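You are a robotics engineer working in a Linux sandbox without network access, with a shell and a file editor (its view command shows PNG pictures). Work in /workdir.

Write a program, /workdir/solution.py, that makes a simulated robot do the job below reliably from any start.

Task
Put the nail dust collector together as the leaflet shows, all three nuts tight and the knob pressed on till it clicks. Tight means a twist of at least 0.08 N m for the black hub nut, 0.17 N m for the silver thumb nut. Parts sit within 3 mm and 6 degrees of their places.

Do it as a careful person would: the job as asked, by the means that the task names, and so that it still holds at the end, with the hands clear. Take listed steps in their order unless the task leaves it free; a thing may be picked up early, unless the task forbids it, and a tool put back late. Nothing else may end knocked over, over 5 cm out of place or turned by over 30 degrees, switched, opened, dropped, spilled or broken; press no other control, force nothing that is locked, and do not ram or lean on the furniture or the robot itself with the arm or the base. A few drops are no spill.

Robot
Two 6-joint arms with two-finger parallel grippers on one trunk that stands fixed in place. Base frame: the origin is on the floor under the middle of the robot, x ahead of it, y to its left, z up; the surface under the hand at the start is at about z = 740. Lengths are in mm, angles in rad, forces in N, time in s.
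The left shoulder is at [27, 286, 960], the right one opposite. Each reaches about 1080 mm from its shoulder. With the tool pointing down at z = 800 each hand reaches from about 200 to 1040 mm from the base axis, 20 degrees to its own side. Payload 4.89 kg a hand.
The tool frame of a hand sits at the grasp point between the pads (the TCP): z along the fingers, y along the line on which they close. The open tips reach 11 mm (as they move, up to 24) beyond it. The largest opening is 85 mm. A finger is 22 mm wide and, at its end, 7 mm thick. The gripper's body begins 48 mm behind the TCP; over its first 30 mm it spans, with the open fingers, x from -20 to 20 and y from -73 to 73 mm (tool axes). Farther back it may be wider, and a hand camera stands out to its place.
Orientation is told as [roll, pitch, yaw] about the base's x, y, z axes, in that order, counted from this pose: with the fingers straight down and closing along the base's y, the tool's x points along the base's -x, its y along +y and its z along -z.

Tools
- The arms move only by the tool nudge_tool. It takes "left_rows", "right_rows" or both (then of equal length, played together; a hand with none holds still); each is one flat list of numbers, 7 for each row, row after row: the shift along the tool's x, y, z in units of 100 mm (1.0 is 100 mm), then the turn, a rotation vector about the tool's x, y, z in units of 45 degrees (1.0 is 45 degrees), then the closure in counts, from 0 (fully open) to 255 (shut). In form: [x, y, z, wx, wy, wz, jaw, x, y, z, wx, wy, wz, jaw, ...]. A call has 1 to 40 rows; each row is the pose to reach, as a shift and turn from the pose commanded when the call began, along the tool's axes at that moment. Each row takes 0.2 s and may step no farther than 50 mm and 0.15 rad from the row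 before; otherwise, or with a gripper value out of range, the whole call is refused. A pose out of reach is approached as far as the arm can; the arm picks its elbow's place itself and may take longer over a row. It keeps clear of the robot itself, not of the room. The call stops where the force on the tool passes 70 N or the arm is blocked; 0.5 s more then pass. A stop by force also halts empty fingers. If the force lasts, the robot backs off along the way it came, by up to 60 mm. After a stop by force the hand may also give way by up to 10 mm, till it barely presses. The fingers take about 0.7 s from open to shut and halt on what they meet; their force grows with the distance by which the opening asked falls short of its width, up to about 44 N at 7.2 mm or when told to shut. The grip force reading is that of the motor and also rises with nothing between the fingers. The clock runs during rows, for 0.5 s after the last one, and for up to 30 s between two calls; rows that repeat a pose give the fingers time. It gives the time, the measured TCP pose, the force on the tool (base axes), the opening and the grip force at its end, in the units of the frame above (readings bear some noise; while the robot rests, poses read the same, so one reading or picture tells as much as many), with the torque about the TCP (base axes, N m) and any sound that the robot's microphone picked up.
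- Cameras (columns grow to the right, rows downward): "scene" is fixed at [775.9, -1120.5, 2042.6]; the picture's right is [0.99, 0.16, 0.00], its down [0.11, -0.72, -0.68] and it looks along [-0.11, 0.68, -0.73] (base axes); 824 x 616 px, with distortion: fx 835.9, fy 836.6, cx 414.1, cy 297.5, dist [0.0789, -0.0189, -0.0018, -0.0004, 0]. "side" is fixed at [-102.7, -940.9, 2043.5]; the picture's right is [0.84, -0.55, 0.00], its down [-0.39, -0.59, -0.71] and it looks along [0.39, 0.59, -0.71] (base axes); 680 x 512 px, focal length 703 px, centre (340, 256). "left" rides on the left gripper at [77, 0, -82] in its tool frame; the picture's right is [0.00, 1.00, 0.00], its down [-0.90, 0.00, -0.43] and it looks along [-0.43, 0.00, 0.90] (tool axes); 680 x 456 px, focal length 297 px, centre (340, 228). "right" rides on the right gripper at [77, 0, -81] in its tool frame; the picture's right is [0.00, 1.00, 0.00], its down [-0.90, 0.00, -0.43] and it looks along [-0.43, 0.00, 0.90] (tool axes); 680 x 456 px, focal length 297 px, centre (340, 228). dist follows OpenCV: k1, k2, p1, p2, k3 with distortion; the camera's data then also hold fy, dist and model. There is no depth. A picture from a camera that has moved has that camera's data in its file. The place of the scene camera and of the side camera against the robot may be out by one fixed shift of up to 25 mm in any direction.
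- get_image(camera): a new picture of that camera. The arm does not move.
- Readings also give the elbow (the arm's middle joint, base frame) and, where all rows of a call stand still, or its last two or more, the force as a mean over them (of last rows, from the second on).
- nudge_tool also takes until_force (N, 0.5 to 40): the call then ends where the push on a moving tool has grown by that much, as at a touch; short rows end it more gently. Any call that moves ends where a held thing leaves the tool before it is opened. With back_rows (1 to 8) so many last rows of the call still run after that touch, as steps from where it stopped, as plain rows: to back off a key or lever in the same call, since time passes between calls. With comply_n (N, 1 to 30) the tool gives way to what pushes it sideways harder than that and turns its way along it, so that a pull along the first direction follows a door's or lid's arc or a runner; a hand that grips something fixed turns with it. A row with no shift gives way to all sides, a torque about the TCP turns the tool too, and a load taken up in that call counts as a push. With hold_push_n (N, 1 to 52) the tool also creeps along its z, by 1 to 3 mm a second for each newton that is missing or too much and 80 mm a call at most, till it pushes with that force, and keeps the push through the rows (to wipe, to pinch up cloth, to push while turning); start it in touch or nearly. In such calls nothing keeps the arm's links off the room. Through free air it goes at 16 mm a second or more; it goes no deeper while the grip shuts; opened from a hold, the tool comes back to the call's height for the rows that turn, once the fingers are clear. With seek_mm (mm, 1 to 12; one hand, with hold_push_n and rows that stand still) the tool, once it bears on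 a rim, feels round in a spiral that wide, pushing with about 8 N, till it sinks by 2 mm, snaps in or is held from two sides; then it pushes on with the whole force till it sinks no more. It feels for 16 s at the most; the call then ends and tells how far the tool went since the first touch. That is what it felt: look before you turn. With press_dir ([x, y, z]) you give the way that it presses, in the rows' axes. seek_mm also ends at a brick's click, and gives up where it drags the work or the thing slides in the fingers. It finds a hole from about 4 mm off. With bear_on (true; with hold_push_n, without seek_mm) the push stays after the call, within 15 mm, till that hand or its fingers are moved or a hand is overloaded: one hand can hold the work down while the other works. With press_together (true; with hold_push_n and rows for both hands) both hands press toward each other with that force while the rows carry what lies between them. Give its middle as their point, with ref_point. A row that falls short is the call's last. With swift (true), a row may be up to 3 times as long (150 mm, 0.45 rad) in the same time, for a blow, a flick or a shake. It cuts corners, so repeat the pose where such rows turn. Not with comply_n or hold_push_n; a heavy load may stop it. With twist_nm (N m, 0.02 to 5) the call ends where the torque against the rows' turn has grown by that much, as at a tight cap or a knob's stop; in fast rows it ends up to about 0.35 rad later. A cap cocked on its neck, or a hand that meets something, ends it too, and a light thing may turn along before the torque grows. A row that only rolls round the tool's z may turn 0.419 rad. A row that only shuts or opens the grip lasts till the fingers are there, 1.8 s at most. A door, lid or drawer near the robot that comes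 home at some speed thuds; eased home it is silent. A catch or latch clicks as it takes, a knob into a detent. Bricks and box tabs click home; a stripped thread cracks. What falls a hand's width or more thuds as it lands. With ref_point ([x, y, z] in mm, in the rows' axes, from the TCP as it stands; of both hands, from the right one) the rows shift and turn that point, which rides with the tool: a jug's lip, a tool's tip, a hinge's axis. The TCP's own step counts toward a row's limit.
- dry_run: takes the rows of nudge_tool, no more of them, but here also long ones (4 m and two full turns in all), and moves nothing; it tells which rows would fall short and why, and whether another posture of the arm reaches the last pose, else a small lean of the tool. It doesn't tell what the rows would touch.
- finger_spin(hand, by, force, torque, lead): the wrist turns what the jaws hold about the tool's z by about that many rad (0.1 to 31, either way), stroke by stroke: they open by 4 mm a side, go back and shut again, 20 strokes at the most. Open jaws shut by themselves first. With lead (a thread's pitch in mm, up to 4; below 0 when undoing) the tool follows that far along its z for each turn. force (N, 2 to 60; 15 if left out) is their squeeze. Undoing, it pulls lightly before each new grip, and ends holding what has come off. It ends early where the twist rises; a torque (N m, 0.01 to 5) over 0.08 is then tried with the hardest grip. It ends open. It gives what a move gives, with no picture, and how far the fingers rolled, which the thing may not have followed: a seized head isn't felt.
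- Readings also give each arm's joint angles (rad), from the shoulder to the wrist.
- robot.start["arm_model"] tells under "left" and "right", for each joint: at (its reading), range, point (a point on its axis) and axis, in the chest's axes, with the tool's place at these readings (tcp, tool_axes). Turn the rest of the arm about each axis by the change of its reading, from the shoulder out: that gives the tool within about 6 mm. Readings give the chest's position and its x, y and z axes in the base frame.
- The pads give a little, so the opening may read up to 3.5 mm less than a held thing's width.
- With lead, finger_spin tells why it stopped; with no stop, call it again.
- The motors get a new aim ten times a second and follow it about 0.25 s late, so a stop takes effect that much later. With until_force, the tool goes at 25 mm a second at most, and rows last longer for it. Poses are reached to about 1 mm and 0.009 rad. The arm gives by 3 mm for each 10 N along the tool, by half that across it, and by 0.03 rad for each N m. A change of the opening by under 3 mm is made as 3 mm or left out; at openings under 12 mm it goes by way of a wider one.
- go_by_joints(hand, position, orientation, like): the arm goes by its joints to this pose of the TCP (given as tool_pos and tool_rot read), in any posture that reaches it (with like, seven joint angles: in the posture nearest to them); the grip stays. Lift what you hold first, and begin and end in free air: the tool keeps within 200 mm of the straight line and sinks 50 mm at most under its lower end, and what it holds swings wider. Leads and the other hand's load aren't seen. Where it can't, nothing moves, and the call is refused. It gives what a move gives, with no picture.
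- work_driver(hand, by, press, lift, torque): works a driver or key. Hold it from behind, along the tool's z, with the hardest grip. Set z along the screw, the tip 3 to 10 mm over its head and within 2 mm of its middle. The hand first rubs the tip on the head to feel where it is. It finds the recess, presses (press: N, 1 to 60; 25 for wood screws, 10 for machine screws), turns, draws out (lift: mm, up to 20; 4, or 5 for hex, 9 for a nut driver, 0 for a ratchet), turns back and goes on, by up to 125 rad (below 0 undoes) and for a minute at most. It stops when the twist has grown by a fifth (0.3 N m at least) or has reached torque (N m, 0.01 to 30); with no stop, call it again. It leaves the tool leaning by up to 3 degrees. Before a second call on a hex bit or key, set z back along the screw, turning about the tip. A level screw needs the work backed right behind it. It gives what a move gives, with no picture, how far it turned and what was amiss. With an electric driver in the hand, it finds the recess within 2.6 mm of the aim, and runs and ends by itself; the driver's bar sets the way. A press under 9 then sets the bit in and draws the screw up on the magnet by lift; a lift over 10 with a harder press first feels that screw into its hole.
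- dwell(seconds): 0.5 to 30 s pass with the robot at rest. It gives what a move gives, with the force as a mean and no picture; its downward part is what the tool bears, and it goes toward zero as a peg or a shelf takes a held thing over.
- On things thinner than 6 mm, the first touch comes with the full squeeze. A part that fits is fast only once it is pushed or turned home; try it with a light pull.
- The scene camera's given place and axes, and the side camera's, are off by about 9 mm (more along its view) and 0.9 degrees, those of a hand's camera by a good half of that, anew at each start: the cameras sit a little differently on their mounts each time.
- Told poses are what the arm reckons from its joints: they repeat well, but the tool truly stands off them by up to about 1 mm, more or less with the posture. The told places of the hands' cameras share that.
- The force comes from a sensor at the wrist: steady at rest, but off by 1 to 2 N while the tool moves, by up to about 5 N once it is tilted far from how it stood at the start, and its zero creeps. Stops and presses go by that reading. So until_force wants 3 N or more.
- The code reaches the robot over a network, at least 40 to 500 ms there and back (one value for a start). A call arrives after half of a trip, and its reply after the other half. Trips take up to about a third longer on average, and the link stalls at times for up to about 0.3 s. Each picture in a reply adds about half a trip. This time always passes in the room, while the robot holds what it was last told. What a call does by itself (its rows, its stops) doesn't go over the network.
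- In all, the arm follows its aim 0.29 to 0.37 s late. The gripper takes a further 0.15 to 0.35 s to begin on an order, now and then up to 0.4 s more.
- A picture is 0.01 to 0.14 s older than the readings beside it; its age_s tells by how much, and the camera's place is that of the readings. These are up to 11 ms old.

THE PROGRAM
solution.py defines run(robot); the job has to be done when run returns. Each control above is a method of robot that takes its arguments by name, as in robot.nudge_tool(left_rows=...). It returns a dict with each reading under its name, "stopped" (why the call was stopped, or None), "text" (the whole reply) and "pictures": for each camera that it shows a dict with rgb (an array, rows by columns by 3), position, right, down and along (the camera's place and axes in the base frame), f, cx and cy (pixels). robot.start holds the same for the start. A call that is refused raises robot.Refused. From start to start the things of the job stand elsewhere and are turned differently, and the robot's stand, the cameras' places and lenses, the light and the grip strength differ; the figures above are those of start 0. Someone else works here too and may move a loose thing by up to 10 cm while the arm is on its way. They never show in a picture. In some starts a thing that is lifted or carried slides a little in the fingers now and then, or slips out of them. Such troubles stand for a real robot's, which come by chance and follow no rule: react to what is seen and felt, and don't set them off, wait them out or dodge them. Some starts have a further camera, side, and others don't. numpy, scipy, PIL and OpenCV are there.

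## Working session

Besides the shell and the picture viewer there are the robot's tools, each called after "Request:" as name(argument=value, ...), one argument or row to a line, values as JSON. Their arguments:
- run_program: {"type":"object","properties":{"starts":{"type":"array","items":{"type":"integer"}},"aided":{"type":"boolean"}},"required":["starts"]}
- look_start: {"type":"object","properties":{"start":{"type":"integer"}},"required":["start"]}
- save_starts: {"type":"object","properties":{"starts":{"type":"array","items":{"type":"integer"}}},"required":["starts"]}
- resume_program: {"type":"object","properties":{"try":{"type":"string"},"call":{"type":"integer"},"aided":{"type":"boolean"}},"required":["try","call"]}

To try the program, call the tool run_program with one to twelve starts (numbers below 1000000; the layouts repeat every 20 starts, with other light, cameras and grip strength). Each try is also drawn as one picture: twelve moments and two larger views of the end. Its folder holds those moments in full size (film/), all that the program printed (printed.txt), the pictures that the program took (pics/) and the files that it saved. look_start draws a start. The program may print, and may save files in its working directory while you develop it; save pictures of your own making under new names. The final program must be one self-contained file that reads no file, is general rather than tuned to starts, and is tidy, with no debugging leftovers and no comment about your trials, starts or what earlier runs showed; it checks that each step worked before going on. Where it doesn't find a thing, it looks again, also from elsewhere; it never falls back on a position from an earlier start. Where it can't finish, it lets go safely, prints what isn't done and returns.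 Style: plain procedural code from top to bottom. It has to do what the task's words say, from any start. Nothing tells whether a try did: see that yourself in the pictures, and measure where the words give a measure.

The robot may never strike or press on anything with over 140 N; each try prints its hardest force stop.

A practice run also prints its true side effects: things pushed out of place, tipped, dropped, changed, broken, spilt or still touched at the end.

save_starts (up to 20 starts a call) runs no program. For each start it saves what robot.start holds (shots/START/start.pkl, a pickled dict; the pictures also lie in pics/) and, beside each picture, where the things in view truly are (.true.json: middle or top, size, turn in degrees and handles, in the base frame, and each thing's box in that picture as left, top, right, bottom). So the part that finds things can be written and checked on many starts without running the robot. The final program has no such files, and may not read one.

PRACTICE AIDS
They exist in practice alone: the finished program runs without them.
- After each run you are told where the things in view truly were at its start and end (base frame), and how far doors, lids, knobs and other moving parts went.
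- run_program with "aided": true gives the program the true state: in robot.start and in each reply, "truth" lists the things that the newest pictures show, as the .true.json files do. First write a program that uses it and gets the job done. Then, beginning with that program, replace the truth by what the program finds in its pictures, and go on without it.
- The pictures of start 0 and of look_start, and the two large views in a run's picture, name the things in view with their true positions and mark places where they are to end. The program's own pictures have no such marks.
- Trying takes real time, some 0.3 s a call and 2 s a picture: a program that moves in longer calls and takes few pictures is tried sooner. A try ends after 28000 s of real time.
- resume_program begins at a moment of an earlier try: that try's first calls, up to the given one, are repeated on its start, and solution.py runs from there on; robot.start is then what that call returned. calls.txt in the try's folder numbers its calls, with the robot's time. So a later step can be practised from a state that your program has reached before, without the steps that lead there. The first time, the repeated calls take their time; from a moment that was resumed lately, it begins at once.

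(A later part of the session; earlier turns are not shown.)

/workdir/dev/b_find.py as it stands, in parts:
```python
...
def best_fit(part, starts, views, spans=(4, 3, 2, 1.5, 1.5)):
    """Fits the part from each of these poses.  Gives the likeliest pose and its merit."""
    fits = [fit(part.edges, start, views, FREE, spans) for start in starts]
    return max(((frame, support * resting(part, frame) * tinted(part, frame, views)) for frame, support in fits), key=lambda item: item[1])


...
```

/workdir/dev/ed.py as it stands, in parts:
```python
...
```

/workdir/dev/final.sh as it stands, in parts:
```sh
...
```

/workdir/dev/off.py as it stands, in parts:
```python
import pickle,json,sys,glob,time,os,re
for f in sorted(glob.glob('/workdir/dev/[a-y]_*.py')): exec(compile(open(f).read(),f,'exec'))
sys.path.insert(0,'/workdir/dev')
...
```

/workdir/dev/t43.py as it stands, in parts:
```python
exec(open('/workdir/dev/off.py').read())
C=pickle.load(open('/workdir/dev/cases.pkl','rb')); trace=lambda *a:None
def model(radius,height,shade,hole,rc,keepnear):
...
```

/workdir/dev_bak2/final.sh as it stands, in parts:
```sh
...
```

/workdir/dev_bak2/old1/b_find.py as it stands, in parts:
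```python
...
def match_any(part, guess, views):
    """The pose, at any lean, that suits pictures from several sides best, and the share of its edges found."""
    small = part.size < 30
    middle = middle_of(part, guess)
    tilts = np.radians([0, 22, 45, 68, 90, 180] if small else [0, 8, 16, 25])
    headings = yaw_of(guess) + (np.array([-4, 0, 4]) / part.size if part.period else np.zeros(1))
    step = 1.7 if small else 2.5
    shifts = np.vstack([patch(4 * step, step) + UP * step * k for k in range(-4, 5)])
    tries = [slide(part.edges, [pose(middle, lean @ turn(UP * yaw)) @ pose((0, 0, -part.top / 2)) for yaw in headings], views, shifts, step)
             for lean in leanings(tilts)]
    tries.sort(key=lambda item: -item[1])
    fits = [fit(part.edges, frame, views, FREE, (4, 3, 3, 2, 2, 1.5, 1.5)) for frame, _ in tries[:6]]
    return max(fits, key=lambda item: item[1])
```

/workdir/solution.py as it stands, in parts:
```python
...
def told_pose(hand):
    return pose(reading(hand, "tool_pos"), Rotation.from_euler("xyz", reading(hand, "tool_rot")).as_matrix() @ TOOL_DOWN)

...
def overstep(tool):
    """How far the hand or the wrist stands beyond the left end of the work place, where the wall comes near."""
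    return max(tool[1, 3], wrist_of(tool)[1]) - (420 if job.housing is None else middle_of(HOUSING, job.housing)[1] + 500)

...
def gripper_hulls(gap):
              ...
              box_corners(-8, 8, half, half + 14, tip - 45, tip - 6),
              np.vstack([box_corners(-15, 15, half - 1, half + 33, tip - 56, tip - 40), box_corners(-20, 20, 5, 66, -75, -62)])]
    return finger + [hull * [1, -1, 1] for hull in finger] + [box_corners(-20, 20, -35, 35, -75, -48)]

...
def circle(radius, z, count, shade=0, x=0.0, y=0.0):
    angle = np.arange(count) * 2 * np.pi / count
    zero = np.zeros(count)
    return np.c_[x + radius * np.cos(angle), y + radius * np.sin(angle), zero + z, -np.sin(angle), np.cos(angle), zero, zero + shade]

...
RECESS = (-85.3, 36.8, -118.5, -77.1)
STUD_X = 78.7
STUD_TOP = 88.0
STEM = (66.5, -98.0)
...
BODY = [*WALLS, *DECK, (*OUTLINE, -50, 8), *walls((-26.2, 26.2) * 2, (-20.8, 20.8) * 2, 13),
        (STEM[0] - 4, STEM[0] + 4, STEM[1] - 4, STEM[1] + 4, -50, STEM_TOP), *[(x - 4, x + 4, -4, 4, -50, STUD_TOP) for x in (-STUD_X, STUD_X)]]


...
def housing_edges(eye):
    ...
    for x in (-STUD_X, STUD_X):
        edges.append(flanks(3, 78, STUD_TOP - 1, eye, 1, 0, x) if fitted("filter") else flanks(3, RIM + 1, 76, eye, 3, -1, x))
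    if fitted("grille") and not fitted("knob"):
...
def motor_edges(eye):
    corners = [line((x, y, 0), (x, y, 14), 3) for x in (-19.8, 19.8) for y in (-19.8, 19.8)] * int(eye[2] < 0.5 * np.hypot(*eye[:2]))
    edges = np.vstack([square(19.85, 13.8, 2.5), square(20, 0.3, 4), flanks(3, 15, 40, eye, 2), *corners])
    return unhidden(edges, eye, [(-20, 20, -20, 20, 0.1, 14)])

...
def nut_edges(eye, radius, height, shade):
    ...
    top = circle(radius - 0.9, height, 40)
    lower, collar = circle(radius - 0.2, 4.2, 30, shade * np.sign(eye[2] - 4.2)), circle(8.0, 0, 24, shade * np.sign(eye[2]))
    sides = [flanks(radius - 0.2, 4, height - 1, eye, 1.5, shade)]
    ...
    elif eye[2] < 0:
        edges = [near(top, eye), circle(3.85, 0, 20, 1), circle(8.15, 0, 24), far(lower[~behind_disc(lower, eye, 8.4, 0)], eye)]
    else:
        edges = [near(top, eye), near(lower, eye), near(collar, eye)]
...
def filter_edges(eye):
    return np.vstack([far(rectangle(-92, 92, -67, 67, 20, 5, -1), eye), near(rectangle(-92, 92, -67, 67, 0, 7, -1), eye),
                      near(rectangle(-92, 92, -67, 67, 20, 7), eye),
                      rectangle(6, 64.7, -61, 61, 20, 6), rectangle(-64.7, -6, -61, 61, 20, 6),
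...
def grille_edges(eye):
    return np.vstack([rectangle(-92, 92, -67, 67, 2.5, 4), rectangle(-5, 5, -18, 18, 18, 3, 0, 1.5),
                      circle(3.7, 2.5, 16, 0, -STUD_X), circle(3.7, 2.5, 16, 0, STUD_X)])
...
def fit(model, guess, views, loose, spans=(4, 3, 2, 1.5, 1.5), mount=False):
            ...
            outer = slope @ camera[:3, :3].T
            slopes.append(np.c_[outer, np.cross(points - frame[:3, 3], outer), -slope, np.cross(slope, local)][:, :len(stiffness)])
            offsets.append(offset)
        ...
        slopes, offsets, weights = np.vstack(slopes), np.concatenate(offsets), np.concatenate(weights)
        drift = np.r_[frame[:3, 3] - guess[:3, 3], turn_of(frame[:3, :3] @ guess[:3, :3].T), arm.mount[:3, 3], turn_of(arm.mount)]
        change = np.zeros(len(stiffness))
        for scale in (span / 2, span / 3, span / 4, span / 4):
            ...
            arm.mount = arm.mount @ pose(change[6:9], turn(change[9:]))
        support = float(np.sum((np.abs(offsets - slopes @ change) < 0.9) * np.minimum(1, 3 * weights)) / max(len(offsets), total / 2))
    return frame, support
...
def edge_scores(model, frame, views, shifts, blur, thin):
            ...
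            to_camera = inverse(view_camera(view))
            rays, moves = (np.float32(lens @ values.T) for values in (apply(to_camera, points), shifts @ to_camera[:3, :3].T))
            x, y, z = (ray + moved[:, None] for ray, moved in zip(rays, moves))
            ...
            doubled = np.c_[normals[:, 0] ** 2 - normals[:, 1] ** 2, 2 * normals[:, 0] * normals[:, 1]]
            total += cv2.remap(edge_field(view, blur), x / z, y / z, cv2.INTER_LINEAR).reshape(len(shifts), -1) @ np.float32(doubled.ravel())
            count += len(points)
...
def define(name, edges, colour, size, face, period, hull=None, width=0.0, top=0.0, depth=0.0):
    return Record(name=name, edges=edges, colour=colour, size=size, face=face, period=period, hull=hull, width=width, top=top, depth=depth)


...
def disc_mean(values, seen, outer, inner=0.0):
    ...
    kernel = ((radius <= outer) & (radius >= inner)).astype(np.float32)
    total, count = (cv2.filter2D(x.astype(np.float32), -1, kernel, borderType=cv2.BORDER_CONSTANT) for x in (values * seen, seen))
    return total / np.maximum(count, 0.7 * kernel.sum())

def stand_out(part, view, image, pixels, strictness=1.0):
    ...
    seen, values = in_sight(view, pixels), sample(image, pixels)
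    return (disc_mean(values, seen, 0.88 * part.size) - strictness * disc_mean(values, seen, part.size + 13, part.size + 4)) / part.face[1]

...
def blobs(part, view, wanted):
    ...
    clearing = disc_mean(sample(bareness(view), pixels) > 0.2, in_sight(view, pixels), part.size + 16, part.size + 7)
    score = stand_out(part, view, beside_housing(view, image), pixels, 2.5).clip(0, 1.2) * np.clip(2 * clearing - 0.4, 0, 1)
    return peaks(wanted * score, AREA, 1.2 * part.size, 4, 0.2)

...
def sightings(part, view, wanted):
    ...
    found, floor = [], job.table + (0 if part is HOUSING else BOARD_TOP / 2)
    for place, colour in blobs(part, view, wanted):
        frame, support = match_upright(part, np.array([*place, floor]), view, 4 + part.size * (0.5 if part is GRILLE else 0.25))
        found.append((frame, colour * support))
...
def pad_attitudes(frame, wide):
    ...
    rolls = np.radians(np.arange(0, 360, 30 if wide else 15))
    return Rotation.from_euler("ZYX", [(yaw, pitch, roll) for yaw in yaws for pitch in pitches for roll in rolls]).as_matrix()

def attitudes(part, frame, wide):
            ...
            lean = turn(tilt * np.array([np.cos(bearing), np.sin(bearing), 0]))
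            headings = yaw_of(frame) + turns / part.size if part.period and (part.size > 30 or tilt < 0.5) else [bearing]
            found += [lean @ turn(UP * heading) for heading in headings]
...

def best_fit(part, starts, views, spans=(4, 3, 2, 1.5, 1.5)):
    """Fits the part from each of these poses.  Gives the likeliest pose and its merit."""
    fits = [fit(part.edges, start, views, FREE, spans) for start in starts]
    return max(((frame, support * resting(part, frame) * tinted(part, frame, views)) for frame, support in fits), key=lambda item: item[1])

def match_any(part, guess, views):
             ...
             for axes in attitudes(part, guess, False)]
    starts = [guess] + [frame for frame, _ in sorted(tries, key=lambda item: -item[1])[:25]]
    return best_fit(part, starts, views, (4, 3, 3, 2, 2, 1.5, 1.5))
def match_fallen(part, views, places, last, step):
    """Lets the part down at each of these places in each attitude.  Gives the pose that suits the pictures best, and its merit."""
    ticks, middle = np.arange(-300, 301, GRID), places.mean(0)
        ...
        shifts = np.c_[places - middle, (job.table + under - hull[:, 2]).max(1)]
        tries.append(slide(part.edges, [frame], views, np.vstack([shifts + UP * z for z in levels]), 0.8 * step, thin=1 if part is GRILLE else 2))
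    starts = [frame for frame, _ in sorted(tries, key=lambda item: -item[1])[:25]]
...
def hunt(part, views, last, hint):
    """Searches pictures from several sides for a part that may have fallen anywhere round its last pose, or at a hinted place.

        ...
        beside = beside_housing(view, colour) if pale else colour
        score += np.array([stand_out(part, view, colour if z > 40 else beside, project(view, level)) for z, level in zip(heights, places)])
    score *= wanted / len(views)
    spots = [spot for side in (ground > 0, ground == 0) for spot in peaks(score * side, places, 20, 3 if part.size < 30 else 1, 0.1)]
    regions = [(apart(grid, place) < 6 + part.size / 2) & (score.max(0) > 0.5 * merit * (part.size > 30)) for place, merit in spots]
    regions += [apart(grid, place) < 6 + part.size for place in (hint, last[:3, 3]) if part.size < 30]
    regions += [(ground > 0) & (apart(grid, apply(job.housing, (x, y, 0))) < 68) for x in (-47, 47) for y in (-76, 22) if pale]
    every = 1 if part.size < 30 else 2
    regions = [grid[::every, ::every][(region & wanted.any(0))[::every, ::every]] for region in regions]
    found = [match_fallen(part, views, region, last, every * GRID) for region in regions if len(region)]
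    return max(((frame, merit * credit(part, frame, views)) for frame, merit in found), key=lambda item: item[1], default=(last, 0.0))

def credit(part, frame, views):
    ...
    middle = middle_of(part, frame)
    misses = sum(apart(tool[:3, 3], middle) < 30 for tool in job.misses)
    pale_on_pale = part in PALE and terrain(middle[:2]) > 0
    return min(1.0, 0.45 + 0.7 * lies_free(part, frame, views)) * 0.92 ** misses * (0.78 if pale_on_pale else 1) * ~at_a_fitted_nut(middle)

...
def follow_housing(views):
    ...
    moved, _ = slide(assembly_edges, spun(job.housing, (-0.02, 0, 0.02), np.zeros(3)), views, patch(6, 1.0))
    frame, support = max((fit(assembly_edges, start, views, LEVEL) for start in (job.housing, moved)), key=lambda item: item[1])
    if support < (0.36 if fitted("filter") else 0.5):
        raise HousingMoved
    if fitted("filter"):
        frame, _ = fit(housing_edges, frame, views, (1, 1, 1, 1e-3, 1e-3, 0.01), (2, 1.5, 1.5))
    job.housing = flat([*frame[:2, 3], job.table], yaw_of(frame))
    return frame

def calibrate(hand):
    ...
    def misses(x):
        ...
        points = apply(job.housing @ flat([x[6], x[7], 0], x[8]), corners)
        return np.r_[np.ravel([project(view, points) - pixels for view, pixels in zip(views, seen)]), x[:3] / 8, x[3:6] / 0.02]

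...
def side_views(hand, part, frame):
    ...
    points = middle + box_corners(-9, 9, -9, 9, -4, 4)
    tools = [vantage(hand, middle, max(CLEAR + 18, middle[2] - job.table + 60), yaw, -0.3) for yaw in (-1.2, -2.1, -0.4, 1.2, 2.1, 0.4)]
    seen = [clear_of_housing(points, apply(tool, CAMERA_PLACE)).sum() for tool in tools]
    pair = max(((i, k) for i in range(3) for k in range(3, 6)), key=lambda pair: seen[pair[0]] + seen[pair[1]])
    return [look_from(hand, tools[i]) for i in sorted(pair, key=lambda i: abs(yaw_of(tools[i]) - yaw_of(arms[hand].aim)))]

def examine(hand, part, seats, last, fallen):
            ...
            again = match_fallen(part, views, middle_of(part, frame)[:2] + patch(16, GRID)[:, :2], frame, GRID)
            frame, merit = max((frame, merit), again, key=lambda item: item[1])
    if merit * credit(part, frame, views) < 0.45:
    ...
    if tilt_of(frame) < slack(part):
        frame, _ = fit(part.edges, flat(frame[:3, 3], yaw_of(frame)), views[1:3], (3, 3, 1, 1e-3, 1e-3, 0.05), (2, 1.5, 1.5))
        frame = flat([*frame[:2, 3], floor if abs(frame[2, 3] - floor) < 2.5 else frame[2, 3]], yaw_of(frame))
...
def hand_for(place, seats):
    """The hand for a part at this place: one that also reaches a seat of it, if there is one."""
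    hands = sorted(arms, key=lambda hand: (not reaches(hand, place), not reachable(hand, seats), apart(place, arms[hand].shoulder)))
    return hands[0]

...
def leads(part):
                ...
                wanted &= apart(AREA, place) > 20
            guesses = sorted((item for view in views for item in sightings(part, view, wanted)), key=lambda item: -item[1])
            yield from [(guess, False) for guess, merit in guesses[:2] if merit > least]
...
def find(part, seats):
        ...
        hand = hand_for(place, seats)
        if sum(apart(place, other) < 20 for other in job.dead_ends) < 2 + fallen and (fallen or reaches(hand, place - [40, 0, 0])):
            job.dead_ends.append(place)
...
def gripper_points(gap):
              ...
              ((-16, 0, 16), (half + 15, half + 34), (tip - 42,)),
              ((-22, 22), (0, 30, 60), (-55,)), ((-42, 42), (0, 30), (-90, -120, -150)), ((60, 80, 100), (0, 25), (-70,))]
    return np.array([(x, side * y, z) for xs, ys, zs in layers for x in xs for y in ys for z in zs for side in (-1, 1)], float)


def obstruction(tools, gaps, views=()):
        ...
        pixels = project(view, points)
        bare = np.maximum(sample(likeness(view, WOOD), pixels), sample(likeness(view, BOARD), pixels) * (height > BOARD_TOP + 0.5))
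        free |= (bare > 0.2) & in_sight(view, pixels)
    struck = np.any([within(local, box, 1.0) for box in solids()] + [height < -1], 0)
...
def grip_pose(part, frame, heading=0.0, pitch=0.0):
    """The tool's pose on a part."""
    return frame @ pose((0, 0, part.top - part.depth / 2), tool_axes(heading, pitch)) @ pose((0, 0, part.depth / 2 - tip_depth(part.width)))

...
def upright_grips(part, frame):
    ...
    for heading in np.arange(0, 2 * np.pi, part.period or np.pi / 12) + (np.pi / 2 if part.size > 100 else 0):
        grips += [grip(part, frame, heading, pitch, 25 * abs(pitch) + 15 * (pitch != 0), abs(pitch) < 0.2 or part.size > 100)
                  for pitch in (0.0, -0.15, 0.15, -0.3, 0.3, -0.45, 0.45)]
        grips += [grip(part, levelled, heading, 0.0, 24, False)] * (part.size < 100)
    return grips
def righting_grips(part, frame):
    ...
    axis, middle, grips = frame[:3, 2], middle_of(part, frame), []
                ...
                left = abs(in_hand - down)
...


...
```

```bash
cd /workdir && rm -rf dev_bak3 && mkdir dev_bak3 && cp dev/[a-d]_*.py dev_bak3/ && cat > /tmp/tidy1.py <<'E'
exec(open('/workdir/dev/ed.py').read())
# ---- a
sub(A,'''    return pose(reading(hand, "tool_pos"), Rotation.from_euler("xyz", reading(hand, "tool_rot")).as_matrix() @ TOOL_DOWN)''',
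'''    axes = Rotation.from_euler("xyz", reading(hand, "tool_rot")).as_matrix()
    return pose(reading(hand, "tool_pos"), axes @ TOOL_DOWN)''')
sub(A,'''    return max(tool[1, 3], wrist_of(tool)[1]) - (420 if job.housing is None else middle_of(HOUSING, job.housing)[1] + 500)''',
'''    end = 420 if job.housing is None else middle_of(HOUSING, job.housing)[1] + 500
    return max(tool[1, 3], wrist_of(tool)[1]) - end''')
sub(A,'''              np.vstack([box_corners(-15, 15, half - 1, half + 33, tip - 56, tip - 40), box_corners(-20, 20, 5, 66, -75, -62)])]''',
'''              np.vstack([box_corners(-15, 15, half - 1, half + 33, tip - 56, tip - 40),
                         box_corners(-20, 20, 5, 66, -75, -62)])]''')
sub(A,'''    zero = np.zeros(count)
    return np.c_[x + radius * np.cos(angle), y + radius * np.sin(angle), zero + z, -np.sin(angle), np.cos(angle), zero, zero + shade]''',
'''    cos, sin, zero = np.cos(angle), np.sin(angle), np.zeros(count)
    return np.c_[x + radius * cos, y + radius * sin, zero + z, -sin, cos, zero, zero + shade]''')
sub(A,'''-50, STEM_TOP), *[(x - 4,''','''-50, STEM_TOP),
        *[(x - 4,''')
sub(A,'''        edges.append(flanks(3, 78, STUD_TOP - 1, eye, 1, 0, x) if fitted("filter") else flanks(3, RIM + 1, 76, eye, 3, -1, x))''',
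'''        if fitted("filter"):
            edges.append(flanks(3, 78, STUD_TOP - 1, eye, 1, 0, x))
        else:
            edges.append(flanks(3, RIM + 1, 76, eye, 3, -1, x))''')
sub(A,'''    corners = [line((x, y, 0), (x, y, 14), 3) for x in (-19.8, 19.8) for y in (-19.8, 19.8)] * int(eye[2] < 0.5 * np.hypot(*eye[:2]))
    edges = np.vstack([square(19.85, 13.8, 2.5), square(20, 0.3, 4), flanks(3, 15, 40, eye, 2), *corners])
    return unhidden(edges, eye, [(-20, 20, -20, 20, 0.1, 14)])''',
'''    edges = [square(19.85, 13.8, 2.5), square(20, 0.3, 4), flanks(3, 15, 40, eye, 2)]
    if eye[2] < 0.5 * np.hypot(*eye[:2]):
        edges += [line((x, y, 0), (x, y, 14), 3) for x in (-19.8, 19.8) for y in (-19.8, 19.8)]
    return unhidden(np.vstack(edges), eye, [(-20, 20, -20, 20, 0.1, 14)])''')
sub(A,'''    lower, collar = circle(radius - 0.2, 4.2, 30, shade * np.sign(eye[2] - 4.2)), circle(8.0, 0, 24, shade * np.sign(eye[2]))''',
'''    lower = circle(radius - 0.2, 4.2, 30, shade * np.sign(eye[2] - 4.2))
    collar = circle(8.0, 0, 24, shade * np.sign(eye[2]))''')
sub(A,'''circle(8.15, 0, 24), far(lower[''','''circle(8.15, 0, 24),
                 far(lower[''')
sub(A,'''    return np.vstack([far(rectangle(-92, 92, -67, 67, 20, 5, -1), eye), near(rectangle(-92, 92, -67, 67, 0, 7, -1), eye),
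                      near(rectangle(-92, 92, -67, 67, 20, 7), eye),''',
'''    return np.vstack([far(rectangle(*LID, 20, 5, -1), eye), near(rectangle(*LID, 0, 7, -1), eye),
                      near(rectangle(*LID, 20, 7), eye),''')
sub(A,'rectangle(-92, 92, -67, 67, 2.5, 4)','rectangle(*LID, 2.5, 4)')
sub(A,'STUD_X = 78.7\n','LID = (-92, 92, -67, 67)\nSTUD_X = 78.7\n')
sub(A,'''            slopes.append(np.c_[outer, np.cross(points - frame[:3, 3], outer), -slope, np.cross(slope, local)][:, :len(stiffness)])''',
'''            every = np.c_[outer, np.cross(points - frame[:3, 3], outer), -slope, np.cross(slope, local)]
            slopes.append(every[:, :len(stiffness)])''')
sub(A,'''guess[:3, :3].T), arm.mount[:3, 3], turn_of(arm.mount)]''','''guess[:3, :3].T),
                      arm.mount[:3, 3], turn_of(arm.mount)]''')
sub(A,'''        support = float(np.sum((np.abs(offsets - slopes @ change) < 0.9) * np.minimum(1, 3 * weights)) / max(len(offsets), total / 2))''',
'''        found = (np.abs(offsets - slopes @ change) < 0.9) * np.minimum(1, 3 * weights)
        support = float(found.sum() / max(len(offsets), total / 2))''')
sub(A,'''            rays, moves = (np.float32(lens @ values.T) for values in (apply(to_camera, points), shifts @ to_camera[:3, :3].T))''',
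'''            rays = np.float32(lens @ apply(to_camera, points).T)
            moves = np.float32(lens @ (shifts @ to_camera[:3, :3].T).T)''')
sub(A,'''            total += cv2.remap(edge_field(view, blur), x / z, y / z, cv2.INTER_LINEAR).reshape(len(shifts), -1) @ np.float32(doubled.ravel())''',
'''            met = cv2.remap(edge_field(view, blur), x / z, y / z, cv2.INTER_LINEAR)
            total += met.reshape(len(shifts), -1) @ np.float32(doubled.ravel())''')
# ---- b
sub(B,'period=period, hull=hull, width=width','period=period, hull=hull,\n                  width=width')
sub(B,'''    total, count = (cv2.filter2D(x.astype(np.float32), -1, kernel, borderType=cv2.BORDER_CONSTANT) for x in (values * seen, seen))''',
'''    total, count = (cv2.filter2D(x.astype(np.float32), -1, kernel, borderType=cv2.BORDER_CONSTANT)
                    for x in (values * seen, seen))''')
sub(B,'''    return (disc_mean(values, seen, 0.88 * part.size) - strictness * disc_mean(values, seen, part.size + 13, part.size + 4)) / part.face[1]''',
'''    inside, round_it = disc_mean(values, seen, 0.88 * part.size), disc_mean(values, seen, part.size + 13, part.size + 4)
    return (inside - strictness * round_it) / part.face[1]''')
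sub(B,'''    score = stand_out(part, view, beside_housing(view, image), pixels, 2.5).clip(0, 1.2) * np.clip(2 * clearing - 0.4, 0, 1)
    return peaks(wanted * score,''','''    score = stand_out(part, view, beside_housing(view, image), pixels, 2.5).clip(0, 1.2)
    return peaks(wanted * score * np.clip(2 * clearing - 0.4, 0, 1),''')
sub(B,'''    for place, colour in blobs(part, view, wanted):
        frame, support = match_upright(part, np.array([*place, floor]), view, 4 + part.size * (0.5 if part is GRILLE else 0.25))''',
'''    reach = 4 + part.size * (0.5 if part is GRILLE else 0.25)
    for place, colour in blobs(part, view, wanted):
        frame, support = match_upright(part, np.array([*place, floor]), view, reach)''')
sub(B,'''    return Rotation.from_euler("ZYX", [(yaw, pitch, roll) for yaw in yaws for pitch in pitches for roll in rolls]).as_matrix()''',
'''    angles = [(yaw, pitch, roll) for yaw in yaws for pitch in pitches for roll in rolls]
    return Rotation.from_euler("ZYX", angles).as_matrix()''')
sub(B,'''            headings = yaw_of(frame) + turns / part.size if part.period and (part.size > 30 or tilt < 0.5) else [bearing]''',
'''            angular = part.period and (part.size > 30 or tilt < 0.5)
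            headings = yaw_of(frame) + turns / part.size if angular else [bearing]''')
sub(B,'''def best_fit(''','''def ranked(matches):
    """Pairs of a pose and its merit, the best first."""
    return sorted(matches, key=lambda match: -match[1])


def best_fit(''')
sub(B,'''    return max(((frame, support * resting(part, frame) * tinted(part, frame, views)) for frame, support in fits), key=lambda item: item[1])''',
'''    return ranked((frame, support * resting(part, frame) * tinted(part, frame, views)) for frame, support in fits)[0]''')
sub(B,'sorted(tries, key=lambda item: -item[1])[:25]','ranked(tries)[:25]',2)
sub(B,'''    """Lets the part down at each of these places in each attitude.  Gives the pose that suits the pictures best, and its merit."""''',
'''    """Lets the part down at each place in each attitude.  Gives the pose that suits the pictures best, and its merit."""''')
sub(B,'''        tries.append(slide(part.edges, [frame], views, np.vstack([shifts + UP * z for z in levels]), 0.8 * step, thin=1 if part is GRILLE else 2))''',
'''        shifts = np.vstack([shifts + UP * z for z in levels])
        tries.append(slide(part.edges, [frame], views, shifts, 0.8 * step, thin=1 if part is GRILLE else 2))''')
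sub(B,'''    """Searches pictures from several sides for a part that may have fallen anywhere round its last pose, or at a hinted place.''',
'''    """Searches pictures for a part that may have fallen anywhere round its last pose, or at a hinted place.''')
sub(B,'''else beside, project(view, level)) for z, level in zip(heights, places)])''','''else beside, project(view, level))
                           for z, level in zip(heights, places)])''')
sub(B,'''    spots = [spot for side in (ground > 0, ground == 0) for spot in peaks(score * side, places, 20, 3 if part.size < 30 else 1, 0.1)]
    regions = [(apart(grid, place) < 6 + part.size / 2) & (score.max(0) > 0.5 * merit * (part.size > 30)) for place, merit in spots]
    regions += [apart(grid, place) < 6 + part.size for place in (hint, last[:3, 3]) if part.size < 30]
    regions += [(ground > 0) & (apart(grid, apply(job.housing, (x, y, 0))) < 68) for x in (-47, 47) for y in (-76, 22) if pale]
    every = 1 if part.size < 30 else 2
''','''    small = part.size < 30
    regions = [(apart(grid, place) < 6 + part.size / 2) & (score.max(0) > (0 if small else 0.5 * merit))
               for side in (ground > 0, ground == 0)
               for place, merit in peaks(score * side, places, 20, 3 if small else 1, 0.1)]
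    if small:
        regions += [apart(grid, place) < 6 + part.size for place in (hint, last[:3, 3])]
    if pale:
        quarters = apply(job.housing, [(x, y, 0) for x in (-47, 47) for y in (-76, 22)])
        regions += [(ground > 0) & (apart(grid, place) < 68) for place in quarters]
    every = 1 if small else 2
''')
sub(B,'''    return max(((frame, merit * credit(part, frame, views)) for frame, merit in found), key=lambda item: item[1], default=(last, 0.0))''',
'''    return ranked([(frame, merit * credit(part, frame, views)) for frame, merit in found] + [(last, 0.0)])[0]''')
sub(B,'''    misses = sum(apart(tool[:3, 3], middle) < 30 for tool in job.misses)
    pale_on_pale = part in PALE and terrain(middle[:2]) > 0
    return min(1.0, 0.45 + 0.7 * lies_free(part, frame, views)) * 0.92 ** misses * (0.78 if pale_on_pale else 1) * ~at_a_fitted_nut(middle)''',
'''    if at_a_fitted_nut(middle):
        return 0.0
    misses = sum(apart(tool[:3, 3], middle) < 30 for tool in job.misses)
    pale_on_pale = part in PALE and terrain(middle[:2]) > 0
    return min(1.0, 0.45 + 0.7 * lies_free(part, frame, views)) * 0.92 ** misses * (0.78 if pale_on_pale else 1)''')
# ---- c
sub(C,'''max((fit(assembly_edges, start, views, LEVEL) for start in (job.housing, moved)), key=lambda item: item[1])''',
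'''ranked(fit(assembly_edges, start, views, LEVEL) for start in (job.housing, moved))[0]''')
sub(C,'''        return np.r_[np.ravel([project(view, points) - pixels for view, pixels in zip(views, seen)]), x[:3] / 8, x[3:6] / 0.02]''',
'''        gaps = [project(view, points) - pixels for view, pixels in zip(views, seen)]
        return np.r_[np.ravel(gaps), x[:3] / 8, x[3:6] / 0.02]''')
sub(C,'''    tools = [vantage(hand, middle, max(CLEAR + 18, middle[2] - job.table + 60), yaw, -0.3) for yaw in''',
'''    height = max(CLEAR + 18, middle[2] - job.table + 60)
    tools = [vantage(hand, middle, height, yaw, -0.3) for yaw in''')
sub(C,'''    return [look_from(hand, tools[i]) for i in sorted(pair, key=lambda i: abs(yaw_of(tools[i]) - yaw_of(arms[hand].aim)))]''',
'''    pair = sorted(pair, key=lambda i: abs(yaw_of(tools[i]) - yaw_of(arms[hand].aim)))
    return [look_from(hand, tools[i]) for i in pair]''')
sub(C,'''max((frame, merit), again, key=lambda item: item[1])''','''ranked([(frame, merit), again])[0]''')
sub(C,'''        frame, _ = fit(part.edges, flat(frame[:3, 3], yaw_of(frame)), views[1:3], (3, 3, 1, 1e-3, 1e-3, 0.05), (2, 1.5, 1.5))''',
'''        upright = flat(frame[:3, 3], yaw_of(frame))
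        frame, _ = fit(part.edges, upright, views[1:3], (3, 3, 1, 1e-3, 1e-3, 0.05), (2, 1.5, 1.5))''')
sub(C,'''    hands = sorted(arms, key=lambda hand: (not reaches(hand, place), not reachable(hand, seats), apart(place, arms[hand].shoulder)))
    return hands[0]''','''    return min(arms, key=lambda hand: (not reaches(hand, place), not reachable(hand, seats),
                                       apart(place, arms[hand].shoulder)))''')
sub(C,'''sorted((item for view in views for item in sightings(part, view, wanted)), key=lambda item: -item[1])''','''ranked(match for view in views for match in sightings(part, view, wanted))''')
sub(C,'''        if sum(apart(place, other) < 20 for other in job.dead_ends) < 2 + fallen and (fallen or reaches(hand, place - [40, 0, 0])):''',
'''        visits = sum(apart(place, other) < 20 for other in job.dead_ends)
        if visits < 2 + fallen and (fallen or reaches(hand, place - [40, 0, 0])):''')
# ---- d
sub(D,'''(-90, -120, -150)), ((60, 80, 100)''','''(-90, -120, -150)),
              ((60, 80, 100)''')
sub(D,'''    return np.array([(x, side * y, z) for xs, ys, zs in layers for x in xs for y in ys for z in zs for side in (-1, 1)], float)''',
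'''    return np.array([(x, side * y, z) for xs, ys, zs in layers
                     for x in xs for y in ys for z in zs for side in (-1, 1)], float)''')
sub(D,'''        bare = np.maximum(sample(likeness(view, WOOD), pixels), sample(likeness(view, BOARD), pixels) * (height > BOARD_TOP + 0.5))
        free |= (bare > 0.2) & in_sight(view, pixels)''',
'''        wood, board = (sample(likeness(view, colour), pixels) > 0.2 for colour in (WOOD, BOARD))
        free |= (wood | board & (height > BOARD_TOP + 0.5)) & in_sight(view, pixels)''')
sub(D,'''    return frame @ pose((0, 0, part.top - part.depth / 2), tool_axes(heading, pitch)) @ pose((0, 0, part.depth / 2 - tip_depth(part.width)))''',
'''    hold = frame @ pose((0, 0, part.top - part.depth / 2), tool_axes(heading, pitch))
    return hold @ pose((0, 0, part.depth / 2 - tip_depth(part.width)))''')
sub(D,'''        grips += [grip(part, frame, heading, pitch, 25 * abs(pitch) + 15 * (pitch != 0), abs(pitch) < 0.2 or part.size > 100)
                  for pitch in (0.0, -0.15, 0.15, -0.3, 0.3, -0.45, 0.45)]
        grips += [grip(part, levelled, heading, 0.0, 24, False)] * (part.size < 100)''',
'''        for pitch in (0.0, -0.15, 0.15, -0.3, 0.3, -0.45, 0.45):
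            cost = 25 * abs(pitch) + 15 * (pitch != 0)
            grips.append(grip(part, frame, heading, pitch, cost, abs(pitch) < 0.2 or part.size > 100))
        if part.size < 100:
            grips.append(grip(part, levelled, heading, 0.0, 24, False))''')
sub(D,'''in which pitching the wrist stands it up, or as nearly so as there is room for."""''','''in which pitching the wrist stands it up as far as there is room for."""''')
sub(D,'''                grips.append(grip(part, hinged, heading, in_hand, (8 if left > 0.45 else 0) + 6 * left + abs(pitch) + 0.5 * abs(down), False))''',
'''                cost = (8 if left > 0.45 else 0) + 6 * left + abs(pitch) + 0.5 * abs(down)
                grips.append(grip(part, hinged, heading, in_hand, cost, False))''')
sub(D,'''        grips += [Record(part=part, frame=frame, width=part.top, down=TOOL_DOWN, cost=30, final=False,
                         tool=pose(middle + UP * (tip_depth(part.top) - 4), tool_axes(np.arctan2(axis[1], axis[0]) + side)))
                  for side in (-np.pi / 2, np.pi / 2)]''',
'''        for side in (-np.pi / 2, np.pi / 2):
            tool = pose(middle + UP * (tip_depth(part.top) - 4), tool_axes(np.arctan2(axis[1], axis[0]) + side))
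            grips.append(Record(part=part, frame=frame, tool=tool, width=part.top, down=TOOL_DOWN, cost=30, final=False))''')
sub(D,'''            tool = body @ pose((end * along, 0, height / 2 - 9), tool_axes(heading, pitch)) @ pose((0, 0, 6 - tip_depth(width)))
            leaning = turn([0, -end * (2.05 - pitch), 0]) @ frame[:3, :3].T @ tool[:3, :3]
            down = turn(-UP * yaw_of(leaning)) @ leaning if along else tool_axes(np.pi / 2, np.clip(pitch, *PITCH_RANGE))
            cost = 20 * (1 - pitch) if along else 28 + 10 * (1 + tool[2, 2]) + 2 * abs(pitch) + 8 * (body is levelled)
''','''            hold = body @ pose((end * along, 0, height / 2 - 9), tool_axes(heading, pitch))
            tool = hold @ pose((0, 0, 6 - tip_depth(width)))
            if along:
                leaning = turn([0, -end * (2.05 - pitch), 0]) @ frame[:3, :3].T @ tool[:3, :3]
                down, cost = turn(-UP * yaw_of(leaning)) @ leaning, 20 * (1 - pitch)
            else:
                down = tool_axes(np.pi / 2, np.clip(pitch, *PITCH_RANGE))
                cost = 28 + 10 * (1 + tool[2, 2]) + 2 * abs(pitch) + 8 * (body is levelled)
''')
sub(D,'''        for aside in (0, -5, 5) if part.size < 30 else (0, -20, 20) if part in (FILTER, PAD) else (0,):
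            tool = shifted(plain.tool, aside * (plain.tool[:3, 0] if part.size < 30 else frame[:3, int(part is FILTER)]))
''','''        sideways = plain.tool[:3, 0] if part.size < 30 else frame[:3, int(part is FILTER)]
        for aside in (0, -5, 5) if part.size < 30 else (0, -20, 20) if part in (FILTER, PAD) else (0,):
            tool = shifted(plain.tool, aside * sideways)
''')
sub(D,'''                cost = plain.cost + 18 * (aside != 0) + 0.3 * lift + abs(yaw_of(tool)) + 25 * cramped * (np.pi - tilt_of(tool))
                cost += 25 * sum(alike(tool, miss) for miss in job.misses)
                grips += [Record(**dict(vars(plain), tool=tool, gap=plain.width + play, cost=cost + 2 * (PLAY - play))) for play in (PLAY, 6)]''',
'''                cost = plain.cost + 18 * (aside != 0) + 0.3 * lift + abs(yaw_of(tool))
                cost += 25 * cramped * (np.pi - tilt_of(tool)) + 25 * sum(alike(tool, miss) for miss in job.misses)
                grips += [Record(**dict(vars(plain), tool=tool, gap=plain.width + play, cost=cost + 2 * (PLAY - play)))
                          for play in (PLAY, 6)]''')
sub(D,'''    shift = shifts[np.argmin(costs + [np.linalg.norm(shift) + 300 * (1 - resting(part, shifted(way.frame, shift))) for shift in shifts])]''',
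'''    costs += [np.linalg.norm(shift) + 300 * (1 - resting(part, shifted(way.frame, shift))) for shift in shifts]
    shift = shifts[np.argmin(costs)]''')
sub(D,'''    tool = tools[int(np.argmin(obstruction(tools, [SHUT] * len(tools)) + [3 * apart(top, tool[:3, 3]) for tool in tools]))]''',
'''    costs = obstruction(tools, [SHUT] * len(tools)) + [3 * apart(top, tool[:3, 3]) for tool in tools]
    tool = tools[int(np.argmin(costs))]''')
sub(D,'''    """The tool's pose that stands the held part, as upright as the wrist allows, on a bare place that all these hands reach."""''',
'''    """The tool's pose that stands the held part, as upright as may be, on a bare place that all these hands reach."""''')
sub(D,'''        pixels = level_pixels(view, job.table)
        bare |= (sample(bareness(view) if part.size > 100 else likeness(view, WOOD), pixels) > 0.1) & in_sight(view, pixels)''',
'''        pixels, ground = level_pixels(view, job.table), bareness(view) if part.size > 100 else likeness(view, WOOD)
        bare |= (sample(ground, pixels) > 0.1) & in_sight(view, pixels)''')
sub(D,'''    wanted = (room > 0.96) & (AREA[..., 0] > 430) & (AREA[..., 0] < 720) & (apart(AREA, middle_of(HOUSING, job.housing)) > 150 + part.size)
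    costs = (apart(AREA, held.tool[:3, 3]) / 25 + 60 * (1 - more_room))[::8, ::8][wanted[::8, ::8]]
''','''    wanted = (room > 0.96) & (AREA[..., 0] > 430) & (AREA[..., 0] < 720)
    wanted &= apart(AREA, middle_of(HOUSING, job.housing)) > 150 + part.size
    spots = AREA[::8, ::8][wanted[::8, ::8]]
    costs = (apart(AREA, held.tool[:3, 3]) / 25 + 60 * (1 - more_room))[::8, ::8][wanted[::8, ::8]]
''')
sub(D,'''for spot, cost in zip(AREA[::8, ::8][wanted[::8, ::8]], costs) if all''','''for spot, cost in zip(spots, costs) if all''')
sub(D,'''    options = [(tool, cost) for tool, cost in options if allowed(''','''    options = [(tool, cost) for tool, cost in options
               if allowed(''')
sub(D,'''rest=rest, short=short, bulk=bulk, torque=torque)''','''rest=rest, short=short, bulk=bulk,
                  torque=torque)''')
sub(D,'''         [seat_for(FAN, (0, 0, 22), 49, 21.5, 4.5, [(-x, x,''','''         [seat_for(FAN, (0, 0, 22), 49, 21.5, 4.5,
                   [(-x, x,''')
sub(D,'''[(-92, 92, -67, 67, 40, 74)]''','''[(*LID, 40, 74)]''')
sub(D,'''GRILLE_FLOOR, 4.5, [(-92, 92, -67, 67, 40, 77),''','''GRILLE_FLOOR, 4.5, [(*LID, 40, 77),''')
sub(D,'''60, 91)], 0.26) for x in''','''60, 91)], 0.26)
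            for x in''')
sub(D,'''    """Runs rows, each a sink (mm), a roll (rad) and a gap, counted from the pose at the start.  Tells if a twist ended it."""''',
'''    """Runs rows of a sink (mm), a roll (rad) and a gap, counted from the first pose.  Tells if a twist ended it."""''')
sub(D,'''        gap = arms[hand].gap
        stopped = wrist(hand, [(0, angle, gap) for angle in rolls(hand, -SWING, 0.41 if turns < 4.6 else 0.25)], twist_nm=0.1)''',
'''        angles = rolls(hand, -SWING, 0.41 if turns < 4.6 else 0.25)
        stopped = wrist(hand, [(0, angle, arms[hand].gap) for angle in angles], twist_nm=0.1)''')
sub(D,'''    frame, support = fit(part.edges, shifted(seat_pose(seat), offset), views, (3, 3, 3, lean, lean, 0.05), (5, 4, 3, 2, 1.5, 1.5))
    trace("confirm", inverse(job.housing) @ shifted(frame, -offset), support)''',
'''    frame, support = fit(part.edges, shifted(seat_pose(seat), offset), views,
                         (3, 3, 3, lean, lean, 0.05), (5, 4, 3, 2, 1.5, 1.5))
    trace("confirm", inverse(job.housing) @ shifted(frame, -offset), support)''')
sub(D,'''        if part is HUB_NUT and fitted("fan") and over_open_well(frame[:3, 3]) and (job.misses or frame[2, 3] < job.table + 23):''',
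'''        beside_fan = part is HUB_NUT and fitted("fan") and over_open_well(frame[:3, 3])
        if beside_fan and (job.misses or frame[2, 3] < job.table + 23):''')
E
python3 /tmp/tidy1.py && bash dev/final.sh && awk 'length($0)>120 {print FNR": "length($0)": "$0}' solution.py | cut -c1-160
```

```text
1849 solution.py
931: 121:     """Lets the part down at each place in each attitude.  Gives the pose that suits the pictures best, and its merit."""
1311: 121:             grips.append(Record(part=part, frame=frame, tool=tool, width=part.top, down=TOOL_DOWN, cost=30, final=False))
1546: 123:          [seat_for(GRILLE, (0, 0, GRILLE_FLOOR), STUD_TOP, GRILLE_FLOOR, 4.5, [(*LID, 40, 77), (-5, 5, -18, 18, 40, 92)])],
```

```bash
cd /workdir && python3 - <<'E'
exec(open('/workdir/dev/ed.py').read())
sub(B,'Gives the pose that suits the pictures best, and its merit."""\n    ticks','Gives the likeliest pose and its merit."""\n    ticks')
sub(D,'down=TOOL_DOWN, cost=30, final=False))','down=TOOL_DOWN,\n                                cost=30, final=False))')
sub(D,'GRILLE_FLOOR, 4.5, [(*LID, 40, 77),','GRILLE_FLOOR, 4.5,\n                   [(*LID, 40, 77),')
E
bash dev/final.sh
cat > /tmp/eq.py <<'E'
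import sys
src=open('/workdir/dev/off.py').read().replace('/workdir/dev/[a-y]','/workdir/'+sys.argv[1]+'/[a-y]'); exec(src)
C=pickle.load(open('/workdir/dev/cases.pkl','rb')); trace=lambda *a:None
for i in (12,6,9,112,21,83,31,33,40,98,120):
    c=C[i]; part=PARTS[c['part']]; whole=WHOLE_FAN if part is FAN else part; V=[load(c['run'],n) for n in c['ns'][:3]]; job.misses=[]
    last=c['last']; place=last[:3,3]
    found = sightings(whole, V[0], (apart(AREA, place) < 140) & (terrain(AREA) == 0))
    T,s=hunt(whole,V,last,place); T2,s2=match_any(whole,T,V)
    out=[len(found),sum(m for f,m in found),s,s2,*T2[:3,3]]
    try:
        g=plan_grip(V[0].hand,part,T2,V); g.hand,g.views,g.seat=V[0].hand,V,inverse(g.tool)@T2; job.held=g
        r=room_on_table([g.hand]); out+=[g.cost,g.tool.sum(),g.down.sum(),r is None or r.sum()]
    except Trouble as e: print(e)
    try: out+=[follow_housing(V).sum()]
    except Trouble as e: print(e)
    print(i,part.name,[round(float(x),3) for x in out],flush=True)
E
export OMP_NUM_THREADS=1 OPENBLAS_NUM_THREADS=1
(python3 /tmp/eq.py dev_bak3 > /tmp/eq_old.txt 2>&1 &); python3 /tmp/eq.py dev > /tmp/eq_new.txt 2>&1; sleep 15; cat /tmp/eq_new.txt; diff /tmp/eq_old.txt /tmp/eq_new.txt && echo same
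```

```text
1851 solution.py
12 motor [1.0, 0.093, 0.687, 0.69, 573.329, -68.454, 762.325, 4.571, 1261.375, -0.081, 1105.988, 1406.819]
6 fan [1.0, 0.107, 0.737, 0.731, 754.424, 129.683, 795.857, 1.985, 1721.849, -0.484, 1.0, 1677.054]
9 hub nut [0.0, 0.0, 0.761, 0.777, 762.025, 171.495, 783.828, 1.708, 1748.379, -1.0, 1446.205, 1676.728]
112 hub nut [0.0, 0.0, 0.539, 0.511, 719.841, 52.89, 761.194, 22.143, 1558.586, -0.783, 1456.952, 1544.67]
21 filter [1.0, 0.863, 0.845, 0.849, 705.968, 347.724, 747.898, 0.078, 1836.186, -1.0, 1.0, 1515.758]
83 thumb nut [1.0, 0.211, 0.547, 0.704, 698.365, -193.498, 762.891, 23.942, 1286.487, -0.783, 1216.29, 1461.906]
31 knob [0.0, 0.0, 0.853, 0.865, 389.627, -61.074, 753.89, 3.177, 1126.701, -0.783, 1215.556, 1470.199]
33 pad [2.0, 0.207, 0.791, 0.788, 594.764, -6.102, 791.06, 0.147, 1430.658, -1.0, 1.0, 1469.464]
40 pad [2.0, 0.626, 0.902, 0.899, 697.475, -18.381, 788.012, 1.415, 1514.368, -1.0, 1.0, 1332.513]
98 knob [0.0, 0.0, 0.906, 0.906, 629.837, 181.838, 808.126, 8.125, 1618.779, -0.081, 1506.771, 1465.242]
120 hub nut [0.0, 0.0, 0.851, 0.855, 608.318, 136.493, 759.287, 44.188, 1518.209, -1.0, 1385.307, 1466.175]
same
```

```bash
cd /workdir && bash dev/final.sh && grep -c "trace\|DEV\|pickle\|open(" solution.py; grep -n "open(" solution.py | head; cp solution.py dev/cand_021.py
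```

```text
1851 solution.py
3
398:def in_the_open(points, eye, boxes):
408:    return edges[in_the_open(edges[:, :3], eye, boxes)] if boxes else edges
457:    return in_the_open(apply(to_housing, points), apply(to_housing, eye), WALLS + DECK + fitted_bulk(RIM))
```

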